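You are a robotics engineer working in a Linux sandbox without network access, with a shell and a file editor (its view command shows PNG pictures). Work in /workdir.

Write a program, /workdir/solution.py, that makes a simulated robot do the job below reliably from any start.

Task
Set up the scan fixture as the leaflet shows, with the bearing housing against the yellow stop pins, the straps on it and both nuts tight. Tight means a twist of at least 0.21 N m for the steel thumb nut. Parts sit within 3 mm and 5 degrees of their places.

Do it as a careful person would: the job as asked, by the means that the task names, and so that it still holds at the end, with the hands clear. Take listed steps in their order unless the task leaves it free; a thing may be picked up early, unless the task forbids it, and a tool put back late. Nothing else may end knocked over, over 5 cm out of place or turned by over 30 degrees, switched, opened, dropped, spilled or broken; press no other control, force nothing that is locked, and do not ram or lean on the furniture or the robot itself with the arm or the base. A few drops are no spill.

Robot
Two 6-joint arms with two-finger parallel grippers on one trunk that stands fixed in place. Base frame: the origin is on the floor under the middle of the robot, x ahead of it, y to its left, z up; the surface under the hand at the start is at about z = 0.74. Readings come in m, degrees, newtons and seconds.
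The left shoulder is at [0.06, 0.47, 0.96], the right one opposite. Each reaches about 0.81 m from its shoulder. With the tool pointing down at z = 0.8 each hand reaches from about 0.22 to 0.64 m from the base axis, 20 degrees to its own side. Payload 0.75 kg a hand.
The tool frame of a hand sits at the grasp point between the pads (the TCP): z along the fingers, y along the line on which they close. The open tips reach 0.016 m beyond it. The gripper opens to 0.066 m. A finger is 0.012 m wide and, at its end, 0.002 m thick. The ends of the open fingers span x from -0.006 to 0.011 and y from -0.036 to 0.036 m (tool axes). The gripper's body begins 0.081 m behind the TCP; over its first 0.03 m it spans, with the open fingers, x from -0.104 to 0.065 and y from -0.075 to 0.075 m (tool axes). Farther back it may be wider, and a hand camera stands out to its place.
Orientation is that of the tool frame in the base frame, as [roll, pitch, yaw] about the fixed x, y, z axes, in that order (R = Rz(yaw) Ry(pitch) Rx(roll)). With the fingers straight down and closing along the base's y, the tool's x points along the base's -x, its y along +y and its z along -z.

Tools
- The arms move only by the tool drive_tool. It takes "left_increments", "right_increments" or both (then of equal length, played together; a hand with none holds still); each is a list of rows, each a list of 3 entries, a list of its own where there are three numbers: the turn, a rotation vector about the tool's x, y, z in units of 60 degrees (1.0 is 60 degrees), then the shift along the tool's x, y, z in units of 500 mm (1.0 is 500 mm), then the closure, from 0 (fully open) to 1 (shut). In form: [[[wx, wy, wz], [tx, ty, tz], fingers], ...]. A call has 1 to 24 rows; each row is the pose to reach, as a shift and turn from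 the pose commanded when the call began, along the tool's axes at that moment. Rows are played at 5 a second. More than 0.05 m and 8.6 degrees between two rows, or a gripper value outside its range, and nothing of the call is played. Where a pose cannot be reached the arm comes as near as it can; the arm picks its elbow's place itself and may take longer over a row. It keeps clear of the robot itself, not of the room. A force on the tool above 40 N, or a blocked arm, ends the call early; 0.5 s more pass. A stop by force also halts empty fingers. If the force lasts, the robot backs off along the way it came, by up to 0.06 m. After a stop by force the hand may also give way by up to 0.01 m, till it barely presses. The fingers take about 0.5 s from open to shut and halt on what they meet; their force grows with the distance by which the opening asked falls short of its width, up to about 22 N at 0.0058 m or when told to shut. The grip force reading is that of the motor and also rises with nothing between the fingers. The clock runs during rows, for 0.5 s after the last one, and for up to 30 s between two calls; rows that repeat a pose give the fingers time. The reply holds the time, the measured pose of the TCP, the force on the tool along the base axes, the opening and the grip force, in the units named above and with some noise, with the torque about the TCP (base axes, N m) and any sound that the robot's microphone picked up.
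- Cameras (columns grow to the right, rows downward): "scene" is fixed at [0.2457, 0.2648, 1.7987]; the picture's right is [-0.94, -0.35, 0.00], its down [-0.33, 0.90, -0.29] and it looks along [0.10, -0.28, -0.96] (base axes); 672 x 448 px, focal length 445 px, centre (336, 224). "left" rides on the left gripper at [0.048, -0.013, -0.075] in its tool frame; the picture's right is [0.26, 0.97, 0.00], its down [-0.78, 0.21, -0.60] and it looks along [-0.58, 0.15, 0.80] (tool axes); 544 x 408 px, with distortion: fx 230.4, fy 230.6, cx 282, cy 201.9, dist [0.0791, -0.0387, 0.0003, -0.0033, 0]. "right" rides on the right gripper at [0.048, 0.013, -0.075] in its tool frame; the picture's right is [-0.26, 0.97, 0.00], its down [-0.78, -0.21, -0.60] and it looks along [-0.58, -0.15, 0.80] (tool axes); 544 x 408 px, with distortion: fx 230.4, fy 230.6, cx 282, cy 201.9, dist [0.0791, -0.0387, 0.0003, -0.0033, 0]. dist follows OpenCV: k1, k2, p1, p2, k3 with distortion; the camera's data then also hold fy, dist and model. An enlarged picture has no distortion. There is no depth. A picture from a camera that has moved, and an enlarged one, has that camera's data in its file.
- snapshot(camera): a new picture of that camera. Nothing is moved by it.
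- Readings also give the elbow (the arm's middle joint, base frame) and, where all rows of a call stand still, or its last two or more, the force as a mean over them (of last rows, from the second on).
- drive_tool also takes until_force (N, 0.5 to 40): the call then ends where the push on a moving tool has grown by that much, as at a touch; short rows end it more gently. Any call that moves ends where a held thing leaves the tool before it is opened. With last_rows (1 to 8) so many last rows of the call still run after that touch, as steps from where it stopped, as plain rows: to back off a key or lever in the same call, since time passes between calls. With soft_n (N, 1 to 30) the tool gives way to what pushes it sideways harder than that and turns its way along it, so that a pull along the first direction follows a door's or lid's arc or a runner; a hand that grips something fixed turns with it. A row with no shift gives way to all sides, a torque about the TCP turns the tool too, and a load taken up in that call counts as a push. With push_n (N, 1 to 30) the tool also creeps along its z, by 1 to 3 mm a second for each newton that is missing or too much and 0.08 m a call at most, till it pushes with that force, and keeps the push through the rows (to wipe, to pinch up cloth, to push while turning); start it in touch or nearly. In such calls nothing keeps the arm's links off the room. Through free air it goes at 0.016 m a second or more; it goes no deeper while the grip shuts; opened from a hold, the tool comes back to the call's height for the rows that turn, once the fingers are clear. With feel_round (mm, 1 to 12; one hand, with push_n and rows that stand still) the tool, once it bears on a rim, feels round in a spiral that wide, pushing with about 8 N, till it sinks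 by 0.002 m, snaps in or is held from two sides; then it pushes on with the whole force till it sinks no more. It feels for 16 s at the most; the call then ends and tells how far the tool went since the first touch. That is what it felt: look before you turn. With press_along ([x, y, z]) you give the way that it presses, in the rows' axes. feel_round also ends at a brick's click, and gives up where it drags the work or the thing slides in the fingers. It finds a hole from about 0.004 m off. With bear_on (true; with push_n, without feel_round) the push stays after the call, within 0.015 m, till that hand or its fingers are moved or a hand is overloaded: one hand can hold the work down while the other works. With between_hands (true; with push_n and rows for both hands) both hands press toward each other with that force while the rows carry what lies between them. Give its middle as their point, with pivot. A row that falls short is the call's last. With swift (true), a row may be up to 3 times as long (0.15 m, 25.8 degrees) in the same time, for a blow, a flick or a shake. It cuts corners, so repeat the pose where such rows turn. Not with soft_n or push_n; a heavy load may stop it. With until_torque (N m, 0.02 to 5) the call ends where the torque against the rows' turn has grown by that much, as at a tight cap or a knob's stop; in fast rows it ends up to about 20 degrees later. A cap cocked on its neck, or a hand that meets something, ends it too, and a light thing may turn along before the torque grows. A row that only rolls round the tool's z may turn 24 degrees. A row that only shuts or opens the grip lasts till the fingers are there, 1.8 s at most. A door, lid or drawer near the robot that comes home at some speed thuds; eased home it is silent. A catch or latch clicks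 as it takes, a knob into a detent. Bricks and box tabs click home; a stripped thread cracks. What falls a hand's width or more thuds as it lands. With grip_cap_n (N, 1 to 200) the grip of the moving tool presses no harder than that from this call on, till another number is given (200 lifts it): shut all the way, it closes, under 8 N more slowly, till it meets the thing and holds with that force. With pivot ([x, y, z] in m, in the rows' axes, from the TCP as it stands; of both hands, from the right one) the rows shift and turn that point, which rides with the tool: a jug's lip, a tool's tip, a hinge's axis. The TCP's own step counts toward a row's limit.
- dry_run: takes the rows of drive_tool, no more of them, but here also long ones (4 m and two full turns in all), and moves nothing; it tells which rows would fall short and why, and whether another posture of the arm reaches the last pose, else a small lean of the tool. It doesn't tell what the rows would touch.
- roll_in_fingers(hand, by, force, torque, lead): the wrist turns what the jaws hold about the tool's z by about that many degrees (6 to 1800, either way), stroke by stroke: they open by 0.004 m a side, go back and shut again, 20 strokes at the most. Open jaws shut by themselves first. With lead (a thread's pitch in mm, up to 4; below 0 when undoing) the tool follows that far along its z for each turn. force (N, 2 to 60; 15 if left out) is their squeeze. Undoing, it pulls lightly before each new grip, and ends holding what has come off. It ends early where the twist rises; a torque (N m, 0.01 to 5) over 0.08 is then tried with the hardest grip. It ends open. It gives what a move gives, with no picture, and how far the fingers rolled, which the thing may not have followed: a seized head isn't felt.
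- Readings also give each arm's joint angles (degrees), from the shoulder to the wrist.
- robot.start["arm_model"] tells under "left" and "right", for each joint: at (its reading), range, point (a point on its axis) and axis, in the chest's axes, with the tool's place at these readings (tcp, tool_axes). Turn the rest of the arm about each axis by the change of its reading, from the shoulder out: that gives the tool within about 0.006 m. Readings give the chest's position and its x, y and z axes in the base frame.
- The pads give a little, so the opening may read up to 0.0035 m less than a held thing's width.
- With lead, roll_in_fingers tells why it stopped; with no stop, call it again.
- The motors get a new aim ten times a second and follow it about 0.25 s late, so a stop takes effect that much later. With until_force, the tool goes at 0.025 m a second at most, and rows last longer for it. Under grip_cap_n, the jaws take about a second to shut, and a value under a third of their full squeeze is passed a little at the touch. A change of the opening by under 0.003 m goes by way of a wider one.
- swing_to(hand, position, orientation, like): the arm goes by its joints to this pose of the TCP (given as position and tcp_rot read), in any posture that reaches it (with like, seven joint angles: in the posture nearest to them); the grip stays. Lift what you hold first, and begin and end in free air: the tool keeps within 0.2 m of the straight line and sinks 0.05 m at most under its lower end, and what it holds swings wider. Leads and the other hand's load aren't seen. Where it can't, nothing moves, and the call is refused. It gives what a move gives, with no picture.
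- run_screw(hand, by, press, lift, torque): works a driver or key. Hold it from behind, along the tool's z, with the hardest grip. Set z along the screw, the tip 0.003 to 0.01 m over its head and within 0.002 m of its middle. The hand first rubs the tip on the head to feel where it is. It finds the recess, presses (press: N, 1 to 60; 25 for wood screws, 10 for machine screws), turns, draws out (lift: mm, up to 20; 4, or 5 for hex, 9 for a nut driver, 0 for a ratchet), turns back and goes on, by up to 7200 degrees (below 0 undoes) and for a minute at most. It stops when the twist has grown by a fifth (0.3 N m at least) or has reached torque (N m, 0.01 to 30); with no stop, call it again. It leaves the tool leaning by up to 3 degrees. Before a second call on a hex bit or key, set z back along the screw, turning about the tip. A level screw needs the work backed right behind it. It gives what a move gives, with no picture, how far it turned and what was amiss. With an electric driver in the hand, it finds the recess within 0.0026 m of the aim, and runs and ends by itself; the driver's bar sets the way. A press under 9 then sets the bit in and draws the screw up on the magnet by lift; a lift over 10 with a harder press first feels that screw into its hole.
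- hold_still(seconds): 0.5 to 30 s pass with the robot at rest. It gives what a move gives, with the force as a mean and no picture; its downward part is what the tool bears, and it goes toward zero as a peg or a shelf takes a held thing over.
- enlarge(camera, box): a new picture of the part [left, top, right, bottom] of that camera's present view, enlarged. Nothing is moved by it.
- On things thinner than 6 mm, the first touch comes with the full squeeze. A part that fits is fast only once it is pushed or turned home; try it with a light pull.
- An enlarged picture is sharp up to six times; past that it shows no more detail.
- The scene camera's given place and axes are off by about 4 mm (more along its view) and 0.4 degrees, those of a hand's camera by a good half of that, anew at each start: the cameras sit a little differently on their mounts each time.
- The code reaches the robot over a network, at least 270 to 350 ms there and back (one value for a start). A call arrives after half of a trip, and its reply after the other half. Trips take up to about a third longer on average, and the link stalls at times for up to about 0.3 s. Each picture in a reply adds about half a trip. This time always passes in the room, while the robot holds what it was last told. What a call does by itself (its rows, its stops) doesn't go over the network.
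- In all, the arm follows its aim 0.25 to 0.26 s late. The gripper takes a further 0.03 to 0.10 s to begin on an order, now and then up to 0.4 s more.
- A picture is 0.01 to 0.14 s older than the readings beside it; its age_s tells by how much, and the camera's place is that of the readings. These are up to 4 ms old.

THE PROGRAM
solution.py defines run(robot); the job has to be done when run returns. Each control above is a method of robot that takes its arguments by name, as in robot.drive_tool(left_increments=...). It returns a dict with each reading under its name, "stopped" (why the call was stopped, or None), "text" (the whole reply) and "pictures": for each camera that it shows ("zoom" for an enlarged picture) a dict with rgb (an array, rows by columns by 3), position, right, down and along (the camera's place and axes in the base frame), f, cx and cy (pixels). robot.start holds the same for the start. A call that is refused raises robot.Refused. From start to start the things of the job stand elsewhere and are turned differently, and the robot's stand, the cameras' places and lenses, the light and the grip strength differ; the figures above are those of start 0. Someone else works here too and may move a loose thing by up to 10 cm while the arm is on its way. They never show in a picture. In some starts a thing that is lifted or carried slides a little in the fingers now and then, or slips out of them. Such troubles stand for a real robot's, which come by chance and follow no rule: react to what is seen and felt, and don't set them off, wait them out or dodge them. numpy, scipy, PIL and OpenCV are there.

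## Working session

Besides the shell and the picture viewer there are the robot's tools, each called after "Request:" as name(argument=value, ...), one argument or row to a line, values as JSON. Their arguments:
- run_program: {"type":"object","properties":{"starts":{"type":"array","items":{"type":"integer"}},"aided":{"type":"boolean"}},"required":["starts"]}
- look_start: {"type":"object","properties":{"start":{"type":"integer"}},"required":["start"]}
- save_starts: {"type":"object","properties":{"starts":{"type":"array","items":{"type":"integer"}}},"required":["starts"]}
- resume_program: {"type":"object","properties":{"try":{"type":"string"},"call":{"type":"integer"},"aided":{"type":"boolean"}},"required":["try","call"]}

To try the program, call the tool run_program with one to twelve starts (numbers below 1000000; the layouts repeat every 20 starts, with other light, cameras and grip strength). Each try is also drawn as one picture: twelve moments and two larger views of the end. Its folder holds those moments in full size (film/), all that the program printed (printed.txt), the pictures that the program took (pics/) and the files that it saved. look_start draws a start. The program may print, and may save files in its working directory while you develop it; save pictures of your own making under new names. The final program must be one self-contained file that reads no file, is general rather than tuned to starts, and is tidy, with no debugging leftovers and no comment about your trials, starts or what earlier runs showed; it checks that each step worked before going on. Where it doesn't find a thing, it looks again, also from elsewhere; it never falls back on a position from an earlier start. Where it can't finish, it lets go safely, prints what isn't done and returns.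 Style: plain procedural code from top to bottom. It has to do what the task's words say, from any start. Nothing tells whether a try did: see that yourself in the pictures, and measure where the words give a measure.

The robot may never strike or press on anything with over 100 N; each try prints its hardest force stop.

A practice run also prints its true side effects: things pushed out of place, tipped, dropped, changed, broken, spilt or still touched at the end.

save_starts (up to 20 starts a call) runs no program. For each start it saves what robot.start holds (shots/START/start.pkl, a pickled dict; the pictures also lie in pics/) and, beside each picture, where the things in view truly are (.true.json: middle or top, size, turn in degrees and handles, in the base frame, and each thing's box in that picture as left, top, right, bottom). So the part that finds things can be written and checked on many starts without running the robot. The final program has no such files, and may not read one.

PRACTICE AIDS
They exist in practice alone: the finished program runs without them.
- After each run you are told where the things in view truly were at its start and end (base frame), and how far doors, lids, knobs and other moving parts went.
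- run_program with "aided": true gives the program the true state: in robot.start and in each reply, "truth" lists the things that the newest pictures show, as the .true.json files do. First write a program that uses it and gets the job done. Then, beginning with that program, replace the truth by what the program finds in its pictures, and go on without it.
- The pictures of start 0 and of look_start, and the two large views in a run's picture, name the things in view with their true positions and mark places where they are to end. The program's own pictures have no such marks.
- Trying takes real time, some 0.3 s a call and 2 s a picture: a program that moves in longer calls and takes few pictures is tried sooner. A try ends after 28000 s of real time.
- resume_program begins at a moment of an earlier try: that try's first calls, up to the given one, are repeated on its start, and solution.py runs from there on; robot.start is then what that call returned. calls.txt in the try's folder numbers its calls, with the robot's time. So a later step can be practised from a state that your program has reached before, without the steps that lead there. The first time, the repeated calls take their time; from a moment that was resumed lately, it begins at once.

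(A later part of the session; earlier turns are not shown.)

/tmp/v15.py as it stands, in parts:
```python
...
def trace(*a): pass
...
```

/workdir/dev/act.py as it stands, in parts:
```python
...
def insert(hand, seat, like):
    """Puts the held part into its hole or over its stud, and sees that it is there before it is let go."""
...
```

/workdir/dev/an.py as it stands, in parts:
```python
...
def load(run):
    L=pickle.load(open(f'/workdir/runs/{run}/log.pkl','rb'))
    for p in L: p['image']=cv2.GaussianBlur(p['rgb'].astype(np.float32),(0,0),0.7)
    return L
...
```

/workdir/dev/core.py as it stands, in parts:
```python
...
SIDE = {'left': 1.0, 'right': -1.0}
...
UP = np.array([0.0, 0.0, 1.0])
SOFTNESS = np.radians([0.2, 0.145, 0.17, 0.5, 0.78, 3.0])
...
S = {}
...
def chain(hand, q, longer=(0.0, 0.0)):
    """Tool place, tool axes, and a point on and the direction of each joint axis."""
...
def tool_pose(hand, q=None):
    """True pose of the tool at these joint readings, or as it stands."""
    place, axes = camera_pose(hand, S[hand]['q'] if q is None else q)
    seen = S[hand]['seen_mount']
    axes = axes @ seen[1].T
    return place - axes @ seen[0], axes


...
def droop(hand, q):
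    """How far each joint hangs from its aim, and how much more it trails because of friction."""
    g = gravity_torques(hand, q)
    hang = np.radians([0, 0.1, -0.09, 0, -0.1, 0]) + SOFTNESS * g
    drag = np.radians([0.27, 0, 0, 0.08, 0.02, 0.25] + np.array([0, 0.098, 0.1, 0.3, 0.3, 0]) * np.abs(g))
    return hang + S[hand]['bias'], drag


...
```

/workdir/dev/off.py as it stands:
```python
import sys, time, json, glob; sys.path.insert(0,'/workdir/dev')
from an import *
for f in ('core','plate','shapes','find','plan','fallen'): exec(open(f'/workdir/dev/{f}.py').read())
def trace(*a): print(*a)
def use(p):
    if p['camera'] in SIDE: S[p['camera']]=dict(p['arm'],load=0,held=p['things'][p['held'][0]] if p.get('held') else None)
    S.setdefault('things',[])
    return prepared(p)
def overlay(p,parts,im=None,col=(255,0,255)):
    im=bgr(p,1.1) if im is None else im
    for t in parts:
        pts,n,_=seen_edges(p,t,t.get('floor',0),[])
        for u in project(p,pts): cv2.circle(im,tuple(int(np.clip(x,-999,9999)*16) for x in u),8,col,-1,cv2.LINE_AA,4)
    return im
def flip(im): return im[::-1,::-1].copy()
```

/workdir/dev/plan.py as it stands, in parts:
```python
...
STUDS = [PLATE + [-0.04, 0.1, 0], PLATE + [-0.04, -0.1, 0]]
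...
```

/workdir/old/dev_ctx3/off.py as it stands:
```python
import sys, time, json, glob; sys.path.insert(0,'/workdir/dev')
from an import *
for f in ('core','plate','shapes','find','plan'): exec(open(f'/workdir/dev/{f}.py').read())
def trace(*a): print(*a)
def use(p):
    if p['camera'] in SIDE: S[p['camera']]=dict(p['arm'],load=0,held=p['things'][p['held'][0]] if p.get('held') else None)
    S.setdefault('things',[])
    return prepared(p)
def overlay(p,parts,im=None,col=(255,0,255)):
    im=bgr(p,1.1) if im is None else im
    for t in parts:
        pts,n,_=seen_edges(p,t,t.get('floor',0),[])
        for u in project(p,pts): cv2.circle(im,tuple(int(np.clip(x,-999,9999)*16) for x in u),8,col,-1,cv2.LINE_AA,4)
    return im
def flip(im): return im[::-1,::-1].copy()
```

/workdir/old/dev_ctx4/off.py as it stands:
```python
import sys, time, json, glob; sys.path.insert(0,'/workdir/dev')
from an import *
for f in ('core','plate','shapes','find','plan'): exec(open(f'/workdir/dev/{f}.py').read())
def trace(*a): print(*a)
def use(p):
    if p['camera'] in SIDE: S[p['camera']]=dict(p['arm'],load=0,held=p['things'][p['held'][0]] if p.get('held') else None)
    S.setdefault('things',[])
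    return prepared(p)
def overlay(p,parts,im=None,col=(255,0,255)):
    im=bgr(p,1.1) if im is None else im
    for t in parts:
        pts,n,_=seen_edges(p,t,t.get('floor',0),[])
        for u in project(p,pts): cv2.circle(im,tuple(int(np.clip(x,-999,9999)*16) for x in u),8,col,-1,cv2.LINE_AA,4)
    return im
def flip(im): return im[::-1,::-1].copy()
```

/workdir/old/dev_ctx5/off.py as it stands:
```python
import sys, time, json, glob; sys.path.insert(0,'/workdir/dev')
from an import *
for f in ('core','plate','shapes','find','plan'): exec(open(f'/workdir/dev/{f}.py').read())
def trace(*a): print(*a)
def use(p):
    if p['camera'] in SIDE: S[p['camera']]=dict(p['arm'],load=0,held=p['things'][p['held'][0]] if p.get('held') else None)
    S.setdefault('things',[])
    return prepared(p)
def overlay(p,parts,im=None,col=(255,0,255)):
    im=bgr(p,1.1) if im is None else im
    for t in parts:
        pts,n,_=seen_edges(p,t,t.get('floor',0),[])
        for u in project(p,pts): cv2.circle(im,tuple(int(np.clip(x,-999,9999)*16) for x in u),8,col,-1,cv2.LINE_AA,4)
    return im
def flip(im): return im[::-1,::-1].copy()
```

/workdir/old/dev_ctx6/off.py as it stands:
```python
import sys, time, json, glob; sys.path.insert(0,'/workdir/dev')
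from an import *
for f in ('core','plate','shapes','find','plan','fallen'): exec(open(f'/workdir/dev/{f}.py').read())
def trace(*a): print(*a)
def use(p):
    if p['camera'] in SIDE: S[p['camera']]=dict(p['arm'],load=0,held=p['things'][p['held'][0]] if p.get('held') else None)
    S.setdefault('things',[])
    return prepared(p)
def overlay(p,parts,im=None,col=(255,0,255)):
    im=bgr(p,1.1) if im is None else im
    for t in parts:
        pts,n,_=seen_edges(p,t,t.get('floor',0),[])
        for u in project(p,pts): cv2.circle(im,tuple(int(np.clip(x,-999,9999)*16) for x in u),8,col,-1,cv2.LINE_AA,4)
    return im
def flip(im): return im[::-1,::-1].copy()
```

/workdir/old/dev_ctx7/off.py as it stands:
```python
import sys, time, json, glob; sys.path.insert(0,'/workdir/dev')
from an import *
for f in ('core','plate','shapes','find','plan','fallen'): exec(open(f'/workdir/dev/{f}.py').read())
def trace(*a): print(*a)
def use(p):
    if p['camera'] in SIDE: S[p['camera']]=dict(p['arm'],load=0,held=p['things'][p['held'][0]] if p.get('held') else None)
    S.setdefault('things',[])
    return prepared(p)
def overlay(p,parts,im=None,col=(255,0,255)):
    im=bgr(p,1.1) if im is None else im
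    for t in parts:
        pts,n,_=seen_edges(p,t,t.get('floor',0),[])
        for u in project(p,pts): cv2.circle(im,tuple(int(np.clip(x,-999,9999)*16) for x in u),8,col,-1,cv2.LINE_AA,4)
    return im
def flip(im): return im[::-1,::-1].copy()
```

```bash
cd /workdir; cat > dev/nutcalls.py <<'E'
import sys; sys.path.insert(0,'/workdir/dev')
from off import *
run,a,b=sys.argv[1],float(sys.argv[2]),float(sys.argv[3])
c=[c for c in pickle.load(open(f'/workdir/runs/{run}/ckpt.pkl','rb')) if c['t']<=a+1][-1]
S.clear(); S.update(c['state'])
for c in pickle.load(open(f'/workdir/runs/{run}/calls.pkl','rb')):
    if a<=c['t']<=b:
        h=c['hand']; stud=STUDS[h=='right']+UP*0.0533
        print('%6.1f'%c['t'],h[0],'pos',((tool_pose(h,c['q'])[0]-stud)*1000).round(1),'aimpos',((chain(h,c['aim'])[0]-chain(h,c['q'])[0])*1000).round(1),'q6 %4.0f'%np.degrees(c['q'][5]),'q-aim',np.degrees(c['q']-c['aim']).round(2),'bias',np.degrees(c['bias'][:5]).round(2),'F',c['force'],'op %.1f'%(c['opening']*1000))
E
python dev/nutcalls.py 022_start107 1225.7 1292; echo;  python dev/nutcalls.py 022_start108 1227.4 1310
```

```text
1225.7 r pos [-4.2 -3.4 61.6] aimpos [ 6.5  5.2 27. ] q6   -0 q-aim [ 0.06  0.69  3.73 -0.22 -1.81  0.25] bias [ 0.08 -0.5   0.69 -0.17 -0.69] F [3.6, 1.1, -2.2] op 42.7
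1228.0 r pos [-4.4 -1.6 51.4] aimpos [ 6.9  2.5 16. ] q6   -1 q-aim [ 0.29 -0.32  3.7  -0.2  -1.44  0.21] bias [ 0.08 -0.5   0.69 -0.17 -0.69] F [-13.7, -10.6, -0.9] op 42.7
1229.4 r pos [-6.2 -3.5 45.5] aimpos [ 4.7  3.4 21. ] q6   -1 q-aim [ 0.09  0.75  2.57 -0.2  -1.27  0.06] bias [ 0.12 -0.67  0.69 -0.17 -0.69] F [11.6, 9.7, 1.1] op 42.7
1232.0 r pos [-7.4 -3.8 44.7] aimpos [ 4.4  3.6 21.9] q6 -149 q-aim [ 0.08  0.73  2.79 -0.27 -1.52  0.58] bias [ 0.12 -0.67  0.69 -0.17 -0.69] F [4.0, 2.9, -0.6] op 42.7
1234.7 r pos [-2.7 -1.1 16.4] aimpos [ 5.3  1.1 17.2] q6 -150 q-aim [ 0.26  1.11  1.13 -0.08 -0.54  0.18] bias [ 0.12 -0.67  0.69 -0.17 -0.69] F [13.5, 10.9, 3.9] op 42.6
1236.5 r pos [-3.7 -3.4 17.4] aimpos [ 8.3  5.5 27. ] q6 -150 q-aim [ 0.17  0.7   3.79 -0.28 -1.69  0.08] bias [ 0.13 -0.5   0.69 -0.12 -0.59] F [-4.1, -3.4, -2.7] op 42.7
1238.1 r pos [-4.4 -3.2 19.1] aimpos [ 7.1  4.4 16.1] q6 -150 q-aim [ 0.16 -0.06  3.21 -0.2  -1.09  0.06] bias [ 0.13 -0.67  0.69 -0.17 -0.69] F [-12.1, -9.2, -0.6] op 42.7
1239.7 r pos [-3.6 -2.9 16.8] aimpos [ 6.4  4.  18.2] q6 -150 q-aim [ 0.15  0.2   3.1  -0.2  -1.37  0.05] bias [ 0.13 -0.69  0.69 -0.15 -0.69] F [2.6, 1.6, -0.1] op 42.7
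1241.5 r pos [-3.1 -2.2 16.6] aimpos [ 5.8  3.3 18.4] q6 -150 q-aim [ 0.16  0.21  3.12 -0.19 -1.64  0.05] bias [ 0.14 -0.69  0.69 -0.16 -0.69] F [7.3, 6.5, 2.1] op 42.6
1243.1 r pos [-2.8 -2.7 16.8] aimpos [ 5.6  3.7 18.2] q6 -150 q-aim [ 0.17  0.31  2.9  -0.35 -1.43  0.06] bias [ 0.14 -0.69  0.69 -0.15 -0.69] F [3.9, 1.3, 0.3] op 42.7
1244.3 r pos [-4.2  0.  16.8] aimpos [ 7.1  1.  18.2] q6 -150 q-aim [ 0.42  0.31  2.89 -0.22 -1.58  0.08] bias [ 0.15 -0.69  0.69 -0.2  -0.69] F [0.8, 1.6, -0.9] op 24.7
1251.2 r pos [-1.5 -2.9 15.5] aimpos [ 4.7  3.2 19.5] q6  148 q-aim [ 0.1   0.53  2.71 -0.17 -1.66 -0.48] bias [ 0.15 -0.69  0.69 -0.2  -0.69] F [7.7, 4.4, 0.3] op 24.7
1253.0 r pos [-2.  -3.9 15.7] aimpos [ 5.2  4.1 19.3] q6  149 q-aim [ 0.11  0.56  2.6  -0.34 -1.3  -0.36] bias [ 0.15 -0.69  0.69 -0.2  -0.69] F [-9.8, -6.9, -0.1] op 41.9
1254.8 r pos [-5.4 -6.7 38.8] aimpos [ 6.6  4.2 25.9] q6  149 q-aim [ 0.13  0.7   3.62 -0.16 -1.7   0.1 ] bias [ 0.15 -0.69  0.69 -0.2  -0.69] F [3.9, 2.4, -1.8] op 41.9
1260.7 r pos [-2.8 -9.2 40.1] aimpos [-0.   4.9 14.8] q6 -149 q-aim [-0.32  1.15  0.6  -0.19 -0.35  0.43] bias [ 0.07 -0.34  0.34 -0.1  -0.34] F [8.6, 5.9, 1.6] op 41.5
1263.5 r pos [-1.7 -2.1 15.3] aimpos [ 3.1  4.5 19.9] q6 -150 q-aim [-0.09  1.5   0.87 -0.21 -0.4   0.1 ] bias [ 0.07 -0.34  0.34 -0.1  -0.34] F [11.3, 9.3, -0.3] op 41.6
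1265.3 r pos [ 0.8  0.4 22.4] aimpos [ 3.4  3.5 24.1] q6 -150 q-aim [-0.05  2.07  0.54 -0.05 -0.39 -0.02] bias [ 0.06 -0.17  0.39 -0.11 -0.31] F [15.4, 11.3, -0.1] op 41.6
1267.0 r pos [-0.2  0.6 23.3] aimpos [ 4.3  3.2 23.3] q6 -150 q-aim [ 0.04  2.21  0.11 -0.09  0.15  0.08] bias [ 0.04 -0.06  0.23 -0.07 -0.28] F [9.2, 7.8, -0.7] op 27.4
1271.9 r pos [-0.2  0.8 22.5] aimpos [ 4.7  2.3 24.1] q6  148 q-aim [ 0.14  2.46 -0.23 -0.09  0.28 -0.82] bias [ 0.04 -0.06  0.23 -0.07 -0.28] F [0.5, 1.1, -0.2] op 27.4
1273.3 r pos [-0.1  0.8 22.8] aimpos [ 4.6  2.3 23.8] q6  149 q-aim [ 0.13  2.43 -0.24 -0.09  0.28  0.03] bias [ 0.04 -0.06  0.23 -0.07 -0.28] F [-2.0, -1.2, -2.8] op 41.7
1275.2 r pos [-1.   0.4 44.3] aimpos [ 4.2  2.7 23.4] q6  149 q-aim [ 0.06  1.56  1.39 -0.05 -0.65  0.03] bias [ 0.04 -0.06  0.23 -0.07 -0.28] F [6.7, 6.4, -1.5] op 41.7
1280.0 r pos [ 0.   1.9 49.7] aimpos [ 2.8  2.  17.9] q6 -149 q-aim [ 0.04  1.54  0.4  -0.06 -0.1   0.47] bias [ 0.04 -0.06  0.23 -0.07 -0.28] F [8.9, 6.8, 0.3] op 41.7
1282.6 r pos [-0.5 -1.  22.8] aimpos [ 3.6  1.8 14.7] q6 -150 q-aim [ 0.06  1.05  0.76  0.04 -0.32 -0.12] bias [ 0.04 -0.06  0.23 -0.07 -0.28] F [4.3, 2.5, 0.4] op 41.7
1283.8 r pos [-0.9  0.4 22.5] aimpos [ 4.   0.5 15. ] q6 -150 q-aim [ 0.18  1.04  0.83  0.06 -0.55 -0.12] bias [ 0.01 -0.07  0.28 -0.03 -0.24] F [10.5, 8.1, 1.8] op 26.6
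1289.8 r pos [-0.5 -0.3 21.6] aimpos [ 3.8  0.4 15.9] q6  148 q-aim [ 0.19  1.27  0.55  0.02 -0.44 -0.62] bias [ 0.01 -0.07  0.28 -0.03 -0.24] F [12.6, 11.1, 2.8] op 26.6
1291.6 r pos [-0.8 -1.2 22.6] aimpos [ 4.2  1.3 14.9] q6  149 q-aim [ 0.2   1.32  0.26 -0.16  0.09 -0.45] bias [ 0.01 -0.07  0.28 -0.03 -0.24] F [-11.9, -9.2, 0.9] op 41.7

1227.4 l pos [-0.9  0.  71.1] aimpos [ 3.9 -3.4 22.3] q6    3 q-aim [-0.07  1.6   1.05  0.18 -0.14 -0.16] bias [-0.08  0.09  0.01  0.09  0.02] F [-2.2, 1.0, -2.3] op 42.4
1229.8 l pos [ 0.6 -0.3 50.9] aimpos [ 2.3 -1.9 17.6] q6    2 q-aim [ 0.02  2.28 -1.14 -0.04  0.95 -0.16] bias [-0.08  0.09  0.01  0.09  0.02] F [-0.5, 0.4, -0.9] op 42.4
1231.2 l pos [ 2.4 -2.1 58.6] aimpos [ 1.6 -1.7 13. ] q6    2 q-aim [-0.04  2.31 -2.09  0.05  1.68 -0.21] bias [-0.07  0.26 -0.17  0.05  0.19] F [-12.7, 11.0, -1.0] op 42.4
1233.7 l pos [ 0.5  1.5 47.4] aimpos [ 3.1 -3.5 24.2] q6  151 q-aim [-0.05  1.96  0.75 -0.04 -0.32 -0.63] bias [-0.07  0.26 -0.17  0.05  0.19] F [9.5, -6.9, -2.2] op 42.4
1236.1 l pos [ 0.3  0.8 27.1] aimpos [ 1.7 -4.4 11.8] q6  152 q-aim [-0.25  1.46 -0.64  0.08  1.03 -0.07] bias [-0.07  0.26 -0.17  0.05  0.19] F [-12.9, 11.5, -0.2] op 42.4
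1237.6 l pos [-0.   1.  22.5] aimpos [ 3.  -5.3 22.5] q6  152 q-aim [-0.2   1.8   0.72 -0.01 -0.24  0.13] bias [-0.09  0.29 -0.34  0.05  0.36] F [4.0, -4.9, -2.0] op 42.4
1239.3 l pos [-0.7  0.8 23. ] aimpos [ 3.8 -5.1 22. ] q6  151 q-aim [-0.19  1.74  0.73  0.11 -0.08 -0.22] bias [-0.1   0.21 -0.17  0.02  0.23] F [0.8, -0.7, 0.1] op 26.4
1244.7 l pos [-2.2 -1.5 30.2] aimpos [ 4.4 -3.2 14.8] q6 -149 q-aim [ 0.05  1.04  0.73 -0.03  0.13  0.29] bias [-0.1   0.21 -0.17  0.02  0.23] F [-6.2, 4.7, -0.4] op 26.4
1246.1 l pos [-1.1 -2.  29. ] aimpos [ 3.3 -2.7 15.9] q6 -149 q-aim [ 0.03  1.11  0.83 -0.07 -0.35  0.08] bias [-0.1   0.21 -0.17  0.02  0.23] F [8.3, -7.7, 0.9] op 42.4
1247.7 l pos [-1.1 -2.8 48.3] aimpos [ 3.5 -3.5 21.5] q6 -149 q-aim [-0.09  1.82  0.47  0.15  0.08 -0.09] bias [-0.1   0.21 -0.17  0.02  0.23] F [-2.4, 1.7, -2.4] op 42.4
1253.0 l pos [ 0.7 -3.3 50. ] aimpos [ 2.6 -2.7 19.8] q6  151 q-aim [-0.07  1.95 -0.11  0.11  0.27 -0.58] bias [-0.1   0.21 -0.17  0.02  0.23] F [-2.1, 1.7, -1.4] op 42.4
1255.6 l pos [-2.   0.2 21.3] aimpos [ 5.1 -2.6 17.1] q6  151 q-aim [ 0.12  1.23  0.82  0.01 -0.07 -0.1 ] bias [-0.1   0.21 -0.17  0.02  0.23] F [4.9, -5.0, 0.4] op 42.4
1257.1 l pos [-0.4 -0.7 27.1] aimpos [ 4.9 -2.4 14.2] q6  151 q-aim [ 0.12  1.26  0.21  0.    0.55 -0.02] bias [-0.07  0.19  0.01  0.01  0.18] F [-1.6, 1.2, 0.8] op 42.4
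1258.5 l pos [-1.3  0.  23.4] aimpos [ 5.  -2.4 14.8] q6  151 q-aim [ 0.13  1.29  0.27 -0.    0.47 -0.08] bias [-0.04  0.15 -0.14  0.    0.35] F [-7.3, 6.4, 0.2] op 42.4
1260.0 l pos [ 0.4 -1.8 26.2] aimpos [ 4.7 -1.5 16.5] q6  151 q-aim [ 0.13  1.62 -0.07  0.15  0.44 -0.2 ] bias [-0.02  0.15 -0.13 -0.01  0.44] F [-1.4, 0.4, 0.8] op 42.4
1261.4 l pos [-1.3  0.7 21.2] aimpos [ 5.8 -3.1 19.5] q6  151 q-aim [ 0.15  1.62  0.51 -0.06  0.29 -0.18] bias [ 0.    0.15 -0.28  0.03  0.48] F [-7.8, 5.4, -1.6] op 42.4
1262.9 l pos [ 3.3 -3.2 29.6] aimpos [ 2.4 -0.1 14.1] q6  151 q-aim [ 0.16  1.71 -0.68 -0.05  0.31 -0.03] bias [ 0.03  0.15 -0.16 -0.02  0.47] F [6.7, -6.0, 2.1] op 42.4
1264.3 l pos [ 1.1 -3.4 30.3] aimpos [ 4.6  0.1 13.5] q6  151 q-aim [ 0.24  1.7  -0.8   0.14  0.91 -0.05] bias [ 0.04  0.16 -0.33 -0.03  0.48] F [9.9, -9.2, 7.0] op 5.8
1266.0 l pos [ 1.  -3.6 30.6] aimpos [ 4.6 -3.1 38.1] q6  151 q-aim [ 0.04  3.8  -0.27  0.05 -0.08 -0.05] bias [ 0.04  0.16 -0.33 -0.03  0.48] F [21.0, -16.9, -9.2] op 5.7
1267.3 l pos [ 1.5 -4.5 42.2] aimpos [ 4.5 -2.2 26.4] q6  132 q-aim [  0.08   2.91  -0.75   0.09   0.75 129.99] bias [ 0.04  0.16 -0.33 -0.03  0.48] F [0.6, -1.4, 1.5] op 0.0
1273.0 l pos [-4.3  2.4 31.7] aimpos [ 5.1  1.2 -1.6] q6    3 q-aim [ 0.38 -0.33  0.31  0.09  0.74  0.93] bias [ 0.04  0.16 -0.33 -0.03  0.48] F [2.4, -2.4, 17.2] op 0.0
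1274.2 l pos [-4.4  2.4 31.8] aimpos [ 5.6 -1.4  5.4] q6    3 q-aim [ 0.2   0.53 -0.04  0.12  1.25  0.77] bias [ 0.04  0.16 -0.33 -0.03  0.48] F [-14.3, 10.5, 11.0] op 0.0
1276.1 l pos [-4.3  2.3 31.8] aimpos [ 5.4 -1.6  3.5] q6    3 q-aim [ 0.17  0.56 -0.48  0.15  1.72  1.  ] bias [ 0.06 -0.02 -0.37  0.01  0.65] F [-8.0, 6.1, 12.7] op 0.0
1277.9 l pos [-4.3  2.3 31.7] aimpos [ 5.  -0.7  1. ] q6    3 q-aim [0.2  0.04 0.08 0.17 1.13 1.17] bias [ 0.08 -0.18 -0.52  0.04  0.69] F [1.4, -1.8, 15.9] op 0.0
1279.8 l pos [-4.3  2.4 31.7] aimpos [ 6.1 -1.3  1.2] q6    3 q-aim [0.21 0.06 0.07 0.2  1.48 1.04] bias [ 0.1  -0.35 -0.47  0.07  0.69] F [-14.9, 10.6, 13.2] op 0.0
1281.6 l pos [-4.3  2.3 31.7] aimpos [ 4.7  0.  -2.5] q6    3 q-aim [ 0.23 -0.15 -0.2   0.18  1.38  1.21] bias [ 0.11 -0.52 -0.52  0.1   0.69] F [-11.5, 9.5, 15.9] op 0.0
1283.5 l pos [-4.2  2.3 31.6] aimpos [ 4.7  0.6 -4. ] q6    2 q-aim [ 0.27 -0.09 -0.63  0.19  1.74  0.91] bias [ 0.14 -0.69 -0.55  0.11  0.69] F [-10.9, 7.9, 18.7] op 0.0
1284.5 l pos [-4.2  2.3 31.6] aimpos [ 4.7  0.6 -4. ] q6    2 q-aim [ 0.27 -0.09 -0.63  0.19  1.74  0.91] bias [ 0.16 -0.69 -0.69  0.13  0.69] F [-13.2, 11.2, 18.3] op 0.0
1286.8 l pos [-4.   1.8 31.4] aimpos [ 4.4  1.  -3.8] q6    2 q-aim [ 0.27 -0.13 -0.5   0.24  1.48  0.91] bias [ 0.16 -0.69 -0.69  0.13  0.69] F [7.9, -7.0, -0.2] op 41.8
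1288.4 l pos [-3.   1.5 41.5] aimpos [ 3.8 -1.  16.6] q6    2 q-aim [ 0.14  2.1  -0.96  0.07  1.01  0.81] bias [ 0.16 -0.69 -0.69  0.13  0.69] F [-6.8, 5.4, 0.5] op 41.8
1291.9 l pos [-3.4  3.1 37.9] aimpos [ 4.  -1.7 16.9] q6  151 q-aim [ 0.1   1.21  0.83  0.07 -0.38 -0.74] bias [ 0.08 -0.34 -0.34  0.06  0.34] F [8.5, -6.6, -0.3] op 41.8
1294.6 l pos [-0.4  2.8 14.1] aimpos [ 2.6 -4.1 17.7] q6  151 q-aim [-0.11  1.44  0.55 -0.1  -0.25 -0.11] bias [ 0.08 -0.34 -0.34  0.06  0.34] F [9.3, -8.8, -0.7] op 41.8
1296.4 l pos [ 1.   0.9 24.2] aimpos [ 2.8 -4.8 19.5] q6  151 q-aim [-0.17  1.55  0.65 -0.06 -0.13 -0.24] bias [ 0.05 -0.17 -0.19 -0.01  0.21] F [4.1, -2.9, 0.1] op 41.8
1297.8 l pos [-0.8  1.1 19.8] aimpos [ 3.2 -4.4 15.9] q6  151 q-aim [-0.12  1.25  0.55 -0.04  0.11 -0.06] bias [ 0.01 -0.22 -0.14 -0.02  0.17] F [-9.5, 8.4, -0.8] op 41.8
1299.3 l pos [ 0.3  0.2 24.1] aimpos [ 3.8 -3.8 19.9] q6  151 q-aim [-0.05  1.33  1.15 -0.   -0.55 -0.06] bias [ 0.   -0.11 -0.14 -0.03  0.21] F [4.8, -4.8, -1.1] op 41.8
1300.5 l pos [-0.2  0.7 25. ] aimpos [ 4.3 -4.3 18.9] q6  151 q-aim [-0.04  1.29  1.05 -0.05 -0.19 -0.25] bias [-0.01 -0.24  0.04 -0.03  0.04] F [5.9, -4.7, 0.5] op 7.1
1302.6 l pos [-1.   0.8 25.4] aimpos [ 4.3 -3.2 40.7] q6  151 q-aim [ 0.02  2.91  2.04  0.02 -2.16  0.11] bias [-0.01 -0.24  0.04 -0.03  0.04] F [-0.2, 1.7, -22.9] op 7.2
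1304.3 l pos [ 1.6  2.9 25.5] aimpos [ 2.4 -5.8 40.6] q6  100 q-aim [-0.17  2.97  1.89 -0.33 -2.   98.2 ] bias [-0.01 -0.24  0.04 -0.03  0.04] F [13.0, -9.8, 3.7] op 7.4
1307.8 l pos [ 2.5 -0.8 25.4] aimpos [-2.7  1.1  9.5] q6   25 q-aim [-0.02  2.02 -2.13 -0.2   0.45 23.36] bias [-0.01 -0.24  0.04 -0.03  0.04] F [-12.9, 10.6, -0.3] op 7.0
1309.8 l pos [ 0.8 -0.9 25.6] aimpos [-0.3 -0.  17.2] q6    3 q-aim [-0.09  1.92 -0.47  0.21 -0.64  0.97] bias [-0.01 -0.24  0.04 -0.03  0.04] F [18.7, -16.1, 0.1] op 7.1
```

```bash
cd /workdir; cat > /tmp/y1.py <<'E'
import sys; sys.path.insert(0,'/workdir/dev')
from off import *
def true_aim(c,sign=-1):
    h=c['hand']; S[h]['load']=c['load']; S[h]['bias']=np.zeros(6)
    place,_,points,axes=chain(h,c['q'])
    tau=np.cross(axes,place-points)@c['force']+axes@c['torque']
    return c['q']-droop(h,c['q'])[0]+sign*SOFTNESS*tau
def rows(run,a,b):
    c=[c for c in pickle.load(open(f'/workdir/runs/{run}/ckpt.pkl','rb'))][-1]
    S.clear(); S.update(c['state'])
    return [c for c in pickle.load(open(f'/workdir/runs/{run}/calls.pkl','rb')) if a<=c['t']<=b]
if __name__=='__main__':
  for run,a,b in (('022_start107',1200,1290),('022_start108',1227,1265)):
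    for c in rows(run,a,b):
        h=c['hand']; t=true_aim(c)
        print('%6.1f'%c['t'],'d',np.degrees(t-c['aim']).round(2),'cart',((chain(h,t)[0]-chain(h,c['aim'])[0])*1000).round(1),'other sign',((chain(h,true_aim(c,1))[0]-chain(h,c['aim'])[0])*1000).round(1),'q3 %.0f'%np.degrees(c['q'][2]))
    print()
E
python /tmp/y1.py
```

```text
1202.4 d [-0.14 -0.25  0.55 -0.13 -0.29 -0.18] cart [-1.4 -2.  -0.3] other sign [ 2.  -1.8  2.1] q3 95
1205.5 d [-0.06 -0.49  0.64 -0.3  -0.02  0.64] cart [-2.3 -2.   1.3] other sign [ 2.6 -1.1  4.1] q3 96
1206.7 d [-0.05 -0.52  0.66 -0.33 -0.    0.54] cart [-2.4 -2.   1.4] other sign [ 2.2 -0.8  3.7] q3 96
1208.5 d [ 0.04  0.09  0.89 -0.42  0.39  0.63] cart [-7.1 -3.  -4.5] other sign [ 2.7 -0.8 -2.3] q3 96
1212.1 d [-0.02 -1.91  2.74 -0.09 -3.54 -0.14] cart [4.1 2.5 5.7] other sign [-11.8  -9.3  -8.7] q3 43
1215.2 d [ 0.22 -1.3   2.06 -0.06 -1.66 -0.07] cart [-1.4  1.4  2.5] other sign [-5.4 -4.3 -2.7] q3 44
1216.8 d [ 0.26 -0.67  2.2  -0.1   0.16  0.14] cart [-7.9 -3.2 -5. ] other sign [5.9 3.1 4.6] q3 43
1218.5 d [ 0.2  -0.37  1.62 -0.21 -0.15  0.25] cart [-4.9 -2.2 -4.9] other sign [ 2.   1.  -1.5] q3 43
1220.9 d [ 0.18 -0.69  1.96 -0.35  0.99  0.19] cart [-8.5 -5.8 -3.4] other sign [13.2 10.7 27.9] q3 44
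1223.3 d [ 0.12 -0.36  1.85 -0.22  0.72  0.17] cart [-7.8 -5.5 -6.4] other sign [6.3 4.4 2.5] q3 44
1225.7 d [ 0.22 -0.92  3.19 -0.08 -1.24  0.36] cart [-5.9 -2.2 -7.7] other sign [-0.3 -2.9 -9.8] q3 41
1228.0 d [ 0.26 -2.16  2.51 -0.17 -4.05  0.11] cart [5.7 7.1 9.4] other sign [-13.   -6.9  -3.7] q3 32
1229.4 d [ 0.06 -0.46  2.57 -0.26  1.   -0.02] cart [-8.9 -7.4 -8.4] other sign [6.4 6.1 3.6] q3 33
1232.0 d [ 0.12 -0.72  2.42 -0.17 -0.49  0.34] cart [-4.7 -2.9 -5.2] other sign [ 1.5  0.4 -3. ] q3 33
1234.7 d [ 0.26  0.28  1.46 -0.1   2.33 -0.02] cart [-12.7  -6.9  -9.9] other sign [ 8.9 10.3 12.6] q3 33
1236.5 d [ 0.19 -1.11  2.94 -0.25 -2.24  0.01] cart [-1.4  0.3 -4. ] other sign [ -8.3  -5.4 -14. ] q3 35
1238.1 d [ 0.12 -1.88  2.09 -0.15 -3.17  0.07] cart [5.1 4.8 8.6] other sign [-12.6  -7.9  -4.2] q3 34
1239.7 d [ 0.19 -1.25  2.67 -0.13 -0.77 -0.01] cart [-4.7 -1.7 -1.1] other sign [-1.1 -0.4  0.6] q3 34
1241.5 d [ 0.09 -0.91  3.09 -0.28  0.09  0.19] cart [-7.9 -6.2 -6.6] other sign [3.2 5.4 6.1] q3 34
1243.1 d [ 0.33 -1.09  2.54 -0.18 -0.64  0.12] cart [-5.7 -0.9 -2.1] other sign [ 1.4 -0.7  1.6] q3 34
1244.3 d [ 0.35 -1.23  2.39 -0.24 -1.09 -0.03] cart [-3.8  0.5  0.1] other sign [-3.4  3.4 -0.4] q3 34
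1251.2 d [ 0.23 -0.75  2.56 -0.06  0.02 -0.09] cart [-7.7 -3.3 -5.5] other sign [5.7 2.4 2.9] q3 34
1253.0 d [ 0.02 -1.16  1.64 -0.44 -2.87 -0.24] cart [5.8 2.8 3.5] other sign [-8.8 -5.5 -5.7] q3 34
1254.8 d [ 0.19 -0.86  3.18 -0.15 -0.7   0.13] cart [-6.4 -3.1 -7.7] other sign [-0.8 -0.7 -8.3] q3 32
1260.7 d [-0.23 -0.04  0.51 -0.1   1.43  0.3 ] cart [-3.6 -6.2 -2. ] other sign [9.5 1.2 8.3] q3 31
1263.5 d [-0.12  0.25  0.87 -0.24  2.01  0.19] cart [-7.2 -8.3 -6.8] other sign [8.  5.1 3.7] q3 33
1265.3 d [0.03 0.9  0.7  0.04 2.68 0.09] cart [-11.1  -8.  -12.6] other sign [11.   6.6  1.7] q3 32
1267.0 d [-0.    0.86 -0.02 -0.1   2.17  0.17] cart [-7.  -5.9 -8.7] other sign [ 4.9  5.1 -1.2] q3 31
1271.9 d [ 0.05  0.97 -0.72 -0.22  0.71 -0.39] cart [-1.2 -1.3 -6.3] other sign [-1.2  2.  -5.5] q3 31
1273.3 d [ 0.08  0.66 -0.99 -0.16  0.15  0.24] cart [ 1.2  1.3 -1.6] other sign [-3.5 -0.6 -9.6] q3 31
1275.2 d [-0.03  0.09  1.11 -0.17  1.02  0.06] cart [-5.2 -5.2 -6.7] other sign [ 2.6  4.2 -3.6] q3 28
1280.0 d [ 0.07  0.22  0.23 -0.02  1.77  0.44] cart [-6.1 -4.  -3.4] other sign [5.7 4.5 4.2] q3 27
1282.6 d [ 0.13 -0.34  0.43  0.17  0.58  0.14] cart [-3.5 -0.3  1.3] other sign [3.  2.3 5.6] q3 33
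1283.8 d [ 0.21 -0.06  0.88  0.03  1.67 -0.11] cart [-8.4 -3.8 -3.8] other sign [ 7.2  8.4 10.6] q3 33
1289.8 d [ 0.08  0.31  0.78 -0.12  2.3  -0.37] cart [-9.4 -6.7 -7. ] other sign [ 8.6 11.3 12.3] q3 32

1227.4 d [-0.14 -0.1   0.28  0.13 -0.51 -0.15] cart [ 1.3  0.2 -0.3] other sign [-2.9  1.5 -7.1] q3 40
1229.8 d [ 0.01  0.66 -1.79 -0.09  0.8  -0.07] cart [ 1.9 -1.3  2.7] other sign [ 0.3 -0.5 -0.2] q3 31
1231.2 d [ 0.01  0.48 -3.25  0.05 -0.9  -0.07] cart [ 9.8 -8.4 13.2] other sign [-6.8  6.7 -0.6] q3 29
1233.7 d [ 0.01  0.47  0.52 -0.03  1.74 -0.49] cart [-6.6  5.4 -7.8] other sign [ 6.2 -3.  -3.9] q3 32
1236.1 d [-0.19 -0.35 -1.83  0.09 -1.44  0.3 ] cart [10.6 -6.7 14.1] other sign [-7.2 10.2 -0.5] q3 35
1237.6 d [-0.33  0.27  0.35 -0.22  0.95 -0.19] cart [-1.3  6.5 -4.7] other sign [ 2.4 -1.6 -3.7] q3 36
1239.3 d [-0.18  0.29  0.26  0.1   0.3  -0.41] cart [-1.   2.8 -4.5] other sign [ 0.7  1.8 -3.1] q3 36
1244.7 d [ 0.03 -0.6  -0.1  -0.02 -0.84 -0.05] cart [ 3.2 -3.   7.1] other sign [-5.3  3.7 -0. ] q3 36
1246.1 d [-0.05 -0.11  0.77 -0.07  1.53  0.09] cart [-5.7  5.8 -3.2] other sign [ 5.8 -6.2  8.3] q3 36
1247.7 d [-0.11  0.09 -0.29  0.17 -0.2  -0.14] cart [ 1.6 -0.5  0.7] other sign [-2.9  2.5 -7.1] q3 34
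1253.0 d [-0.09  0.31 -0.8   0.05  0.05 -0.39] cart [ 2.1 -0.8  1.1] other sign [-1.4  1.6 -4. ] q3 34
1255.6 d [ 0.05 -0.1   0.58 -0.1   1.16 -0.4 ] cart [-4.8  3.8 -2.2] other sign [ 1.8 -4.2  4.5] q3 36
1257.1 d [ 0.12 -0.2  -0.36 -0.03  0.4  -0.18] cart [-0.5 -1.1  4. ] other sign [-2.4  0.4  4.1] q3 35
1258.5 d [ 0.18 -0.38 -0.64  0.01 -0.93 -0.29] cart [ 3.7 -5.6  7.6] other sign [-6.6  4.9 -0.6] q3 36
1260.0 d [ 0.07  0.16 -0.62  0.09  0.35 -0.32] cart [-0.  -1.3  1.6] other sign [-2.4 -1.2  2. ] q3 35
1261.4 d [ 0.05 -0.18 -0.45 -0.2  -0.95 -0.02] cart [ 4.3 -3.3  4.6] other sign [-8.6  3.8 -6.9] q3 36
1262.9 d [ 0.11  0.54 -0.79 -0.08  1.81 -0.03] cart [-3.9  2.1 -1.6] other sign [ 6.  -7.3 10.6] q3 35
1264.3 d [ 0.16  1.01 -0.51  0.07  2.99 -0.25] cart [-9.2  5.2 -8. ] other sign [  6.6 -10.5  18.5] q3 34
```

```bash
cd /workdir; cat > /tmp/y2.py <<'E'
import sys; sys.path.insert(0,'/workdir/dev'); sys.path.insert(0,'/tmp')
from y1 import *
for s in range(100,112):
    run='022_start%d'%s
    C=rows(run,0,9999)
    swings=[l.split()[1] for l in open(f'/workdir/runs/{run}/calls.txt') if 'swing' in l]
    for h in SIDE:
        out=[]
        for a in range(0,1600,100):
            v=[]
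            for c in C:
                if c['hand']==h and a<=c['t']<a+100:
                    S[h]['load']=c['load']; S[h]['bias']=np.zeros(6)
                    d=c['q']-c['aim']-droop(h,c['q'])[0]
                    v.append(-d[2]*300*np.sin((c['q'][2]-0.196)/2))
            out.append('%4.1f'%np.median(v) if len(v)>5 else '   .')
        print(s,h[0],' '.join(out))
E
python /tmp/y2.py; grep -n swing runs/022_start107/calls.txt | cut -c1-100
```

```text
100 l  0.2  0.4  0.4  0.2  0.3  0.3  0.8  0.4  0.3 -0.1  0.0    .    .  0.2  0.4    .
100 r -0.2    .    . -0.1 -0.1 -0.1 -0.5 -1.0  0.1    .    .  0.1 -0.2 -0.1  0.2 -0.3
101 l -0.0  0.2  0.5  0.1  0.1  0.5  1.2  0.0  0.5  0.7  0.1    .    .  0.8    .    .
101 r -0.1    .    .  0.7  0.1 -0.1 -1.1 -0.3 -0.5    .  1.0  0.2  0.3  0.1 -0.1    .
102 l  0.3 -0.1  0.2  0.4  0.3  0.5  1.0  1.0  0.7  0.6  0.3  0.4    .    .    .  0.3
102 r  0.3    .    .  0.2 -0.2 -0.0  0.3  0.2 -0.2    .    . -0.5 -0.6 -0.6 -0.3  0.3
103 l -0.1  0.1  0.3  0.7  0.1  0.3  0.1  0.3  0.0    .  0.2  0.2  0.1  0.2    .    .
103 r  0.4    .    .  0.1  0.2 -0.7 -0.1    . -0.5 -0.5  1.3    .    .  0.7  0.6  0.6
104 l  0.3    . -0.3 -0.1  0.6  0.2  0.6  0.3  0.2 -0.4 -0.3  0.1    .    . -0.3  0.2
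104 r -0.1  0.1  0.2  0.1  0.2  0.2  0.4  0.2  0.4    .    .  0.7  0.2  0.0  0.4  0.2
105 l -0.1  0.2 -0.0 -0.1  0.2  0.3  0.6  0.5 -0.0 -0.2  0.2    .    .    .  0.9    .
105 r  0.1 -0.0  0.2  0.3  0.1  0.2  0.2 -0.1  0.2    .  0.6  0.3  0.4  0.1  0.3  0.6
106 l  0.5  0.1 -0.2 -0.3 -0.3  0.3  0.2    .    . -0.3 -0.4  0.2    .    . -0.5    .
106 r  0.3    .    .  0.4  0.4  0.1  0.5  0.5  0.7    .    .  0.6  0.9  0.6  0.2  0.4
107 l -0.5 -0.4  0.1  0.2 -0.1 -0.1  0.9  0.2  0.2 -0.5 -0.3 -0.3    .    .    .    .
107 r -0.0    .    .  0.1  0.4 -0.4  0.1 -0.8 -0.4 -0.1    .    . -1.9 -0.2  0.2    .
108 l -0.1 -0.2 -0.2 -0.9  0.1  0.2 -0.8  0.3  0.5 -0.1 -0.1    .  0.3  0.0    .    .
108 r  0.1    .    .  0.2  0.2  0.1    .    .  0.2    . -0.1  0.9    .    .    .    .
109 l -0.1 -0.1  0.0  0.5  0.6  0.5  0.6    . -0.1 -0.1  0.2    .    . -1.1    .    .
109 r  0.5    .    .  0.6 -0.1  0.2 -0.1 -0.3    .    .  0.6 -0.1  0.2 -0.4 -0.2    .
110 l -0.2  0.3  0.2 -0.1  0.0  0.0  0.5  0.3 -0.3 -0.5 -0.4    .    .  0.9    .    .
110 r -0.2    .    .  0.2 -0.0 -0.2  0.2 -0.3 -0.6    .    . -1.1 -1.2 -0.4  0.0    .
111 l  0.3 -0.1  0.1 -0.1 -0.3 -0.2  0.4 -0.2    . -0.1 -0.3 -0.1    .    .  0.1    .
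111 r  0.0    .    .    . -0.0 -0.1 -0.5 -0.7 -0.2  0.4    .  0.4  0.2  0.0  0.1 -0.2
2:2 2.3 s swing_to
6:6 8.2 s swing_to
547:547 1143.6 s swing_to
609:609 1255.9 s swing_to
670:670 1410.5 s swing_to
```

```bash
cd /workdir; cat > /tmp/y3.py <<'E'
import sys; sys.path.insert(0,'/workdir/dev'); sys.path.insert(0,'/tmp')
from y1 import *
import re
pre=sys.argv[1]
for run in sorted(glob.glob(f'/workdir/runs/{pre}_*')):
    run=run.split('/')[-1]
    C=rows(run,0,9999); T=np.array([c['t'] for c in C])
    line=''; n=0
    for l in open(f'/workdir/runs/{run}/trace.txt'):
        w=l.split()
        if len(w)<2: continue
        if 'tighten' in l and 'checkpoint' in l:
            if line: print(line)
            line=run[-3:]+':'; n=0
        if not line: continue
        if w[1]=='miss': n+=1
        if w[1]=='shut':
            c=C[np.abs(T-float(w[0])).argmin()]; h=c['hand']; z=(tool_pose(h,c['q'])[0][2]-0.8093)*1000; q3=np.degrees(c['q'][2])
        if w[1]=='stroke':
            v=re.findall(r'\[([-0-9. e+]+)\]',l)[0].split(); line+=' %d|%.0f%+.0f'%(n,z,float(v[2])-z); n=0
        if w[1]=='bite':
            v=re.findall(r'\[([-0-9. e+]+)\]',l); line+=' b%d|%.0f:%d'%(n,z,100*max(map(float,v[0].split()))); n=0
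        if w[1]=='strap': print(line,'q3 %.0f'%q3); line=''
    if line: print(line)
E
python /tmp/y3.py 022
```

```text
100: 3|22-1 5|24-1 1|23-1 1|23-1 1|22-1 2|25-1 2|23-1 1|23-0 b1|24:55 b1|23:56 q3 34
100: 5|22-1 2|22-1 3|24-1 2|25-1 2|25-1 2|25-1 2|23-1 5|24-0 b1|25:48 b3|25:52 q3 38
101: 1|24-1 1|22-1 4|23-1 1|24-1 5|25-1 1|24-1 1|23-1 2|24-0 b3|24:50 b4|22:43 q3 37
101: 5|25-1 3|22-1 4|22-1 2|23-1 1|23-1 1|24-1 4|24-1 1|24-0 b1|22:47 b2|24:56 q3 42
102: 3|23-1 4|25-1 3|25-1 5|21-1 2|22-1 2|23-1 1|23-1 2|24-0 b2|25:56 b2|25:64 q3 37
102: 3|24-0 2|24+0 2|23+0 4|24-1 2|23+0 1|22-1 2|23+0 4|23+0 b5|24:51 b1|22:60 q3 31
103: 3|23-1 2|25-1 1|24-1 3|25-1 5|21-1 1|23-1 1|23-1 4|24-0 b1|23:59 b1|22:55 q3 43
103: 3|23-0 2|23+0 1|24-1 1|24-1 1|25-1 1|23-1 3|23+0 2|24-0 b1|24:40 b2|24:49 q3 33
104: 1|22-1 2|22-1 1|24-1 5|21-1 2|23-1 3|24-1 2|22-1 1|23-0 b2|24:53 b1|24:56 q3 37
104: 5|26-1 2|23-1 3|23-1 2|26-1 2|24-1 2|25-1 5|25-1 1|22-1 b1|23:64 b2|26:36 b1|23:63 q3 41
105: 3|25-1 1|24-1 5|23-0 4|25-1 1|24-1 1|23-1 2|25-1 1|23-0 b2|24:35 b1|22:50 b1|23:47 q3 32
105: 2|23-1 3|22-1 1|24-1 1|24-1 1|22-1 1|25-1 3|25-1 5|24-0 b5|26:35 b1|23:49 b5|25:60 q3 38
106: 1|25-1 1|24-1 1|25-1 2|24-1 1|23-1 1|23-1 1|23-1 3|23-0 b5|24:56 b1|22:61 q3 43
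106: 4|23-1 2|24-1 1|24-1 1|22-1 1|24-1 5|23-1 1|24-1 2|25-0 b1|23:49 b2|27:54 q3 37
107: 4|23-1 1|22-1 1|24-1 5|23-1 1|23-1 2|22-1 4|24-1 2|24-0 b2|24:50 b5|23:45 q3 43
107: 5|17-1 2|23-1 1|23-1 5|26-1 5|22-1 1|22-1 5|21-1 4|24-0 b3|24:50 b5|27:21 b1|24:56 q3 39
108: 2|23+7 b10|32:0 b9|26:0 b10|26:0
109: 3|24-1 2|25-1 4|23-1 1|25-1 4|24-1 4|24-1 4|26-2 3|24-0 b1|25:41 b2|24:45 q3 37
109: 1|25-1 4|22-1 2|23-1 5|23-1 5|25-1 3|22-1 4|24-1 5|28-1 b2|24:57 b2|23:54 q3 38
110: 2|21-0 4|22-1 1|23-1 1|24-1 5|22-1 1|25-1 1|24-1 1|22-1 b2|21:51 b1|22:50 q3 41
110: 5|24-1 4|22-1 2|25-1 3|23-1 5|26-1 3|24-1 3|22-1 4|22+0 b2|24:56 b5|22:49 q3 39
111: 1|24-1 3|23-1 1|22-1 1|23-2 1|22-1 1|25-1 3|25-1 2|23-0 b1|23:49 b1|23:46 q3 39
111: 3|24-1 1|22-1 1|24-1 3|25-1 1|22-1 3|23-1 1|23-1 1|23-0 b1|23:52 b1|23:56 q3 38
```

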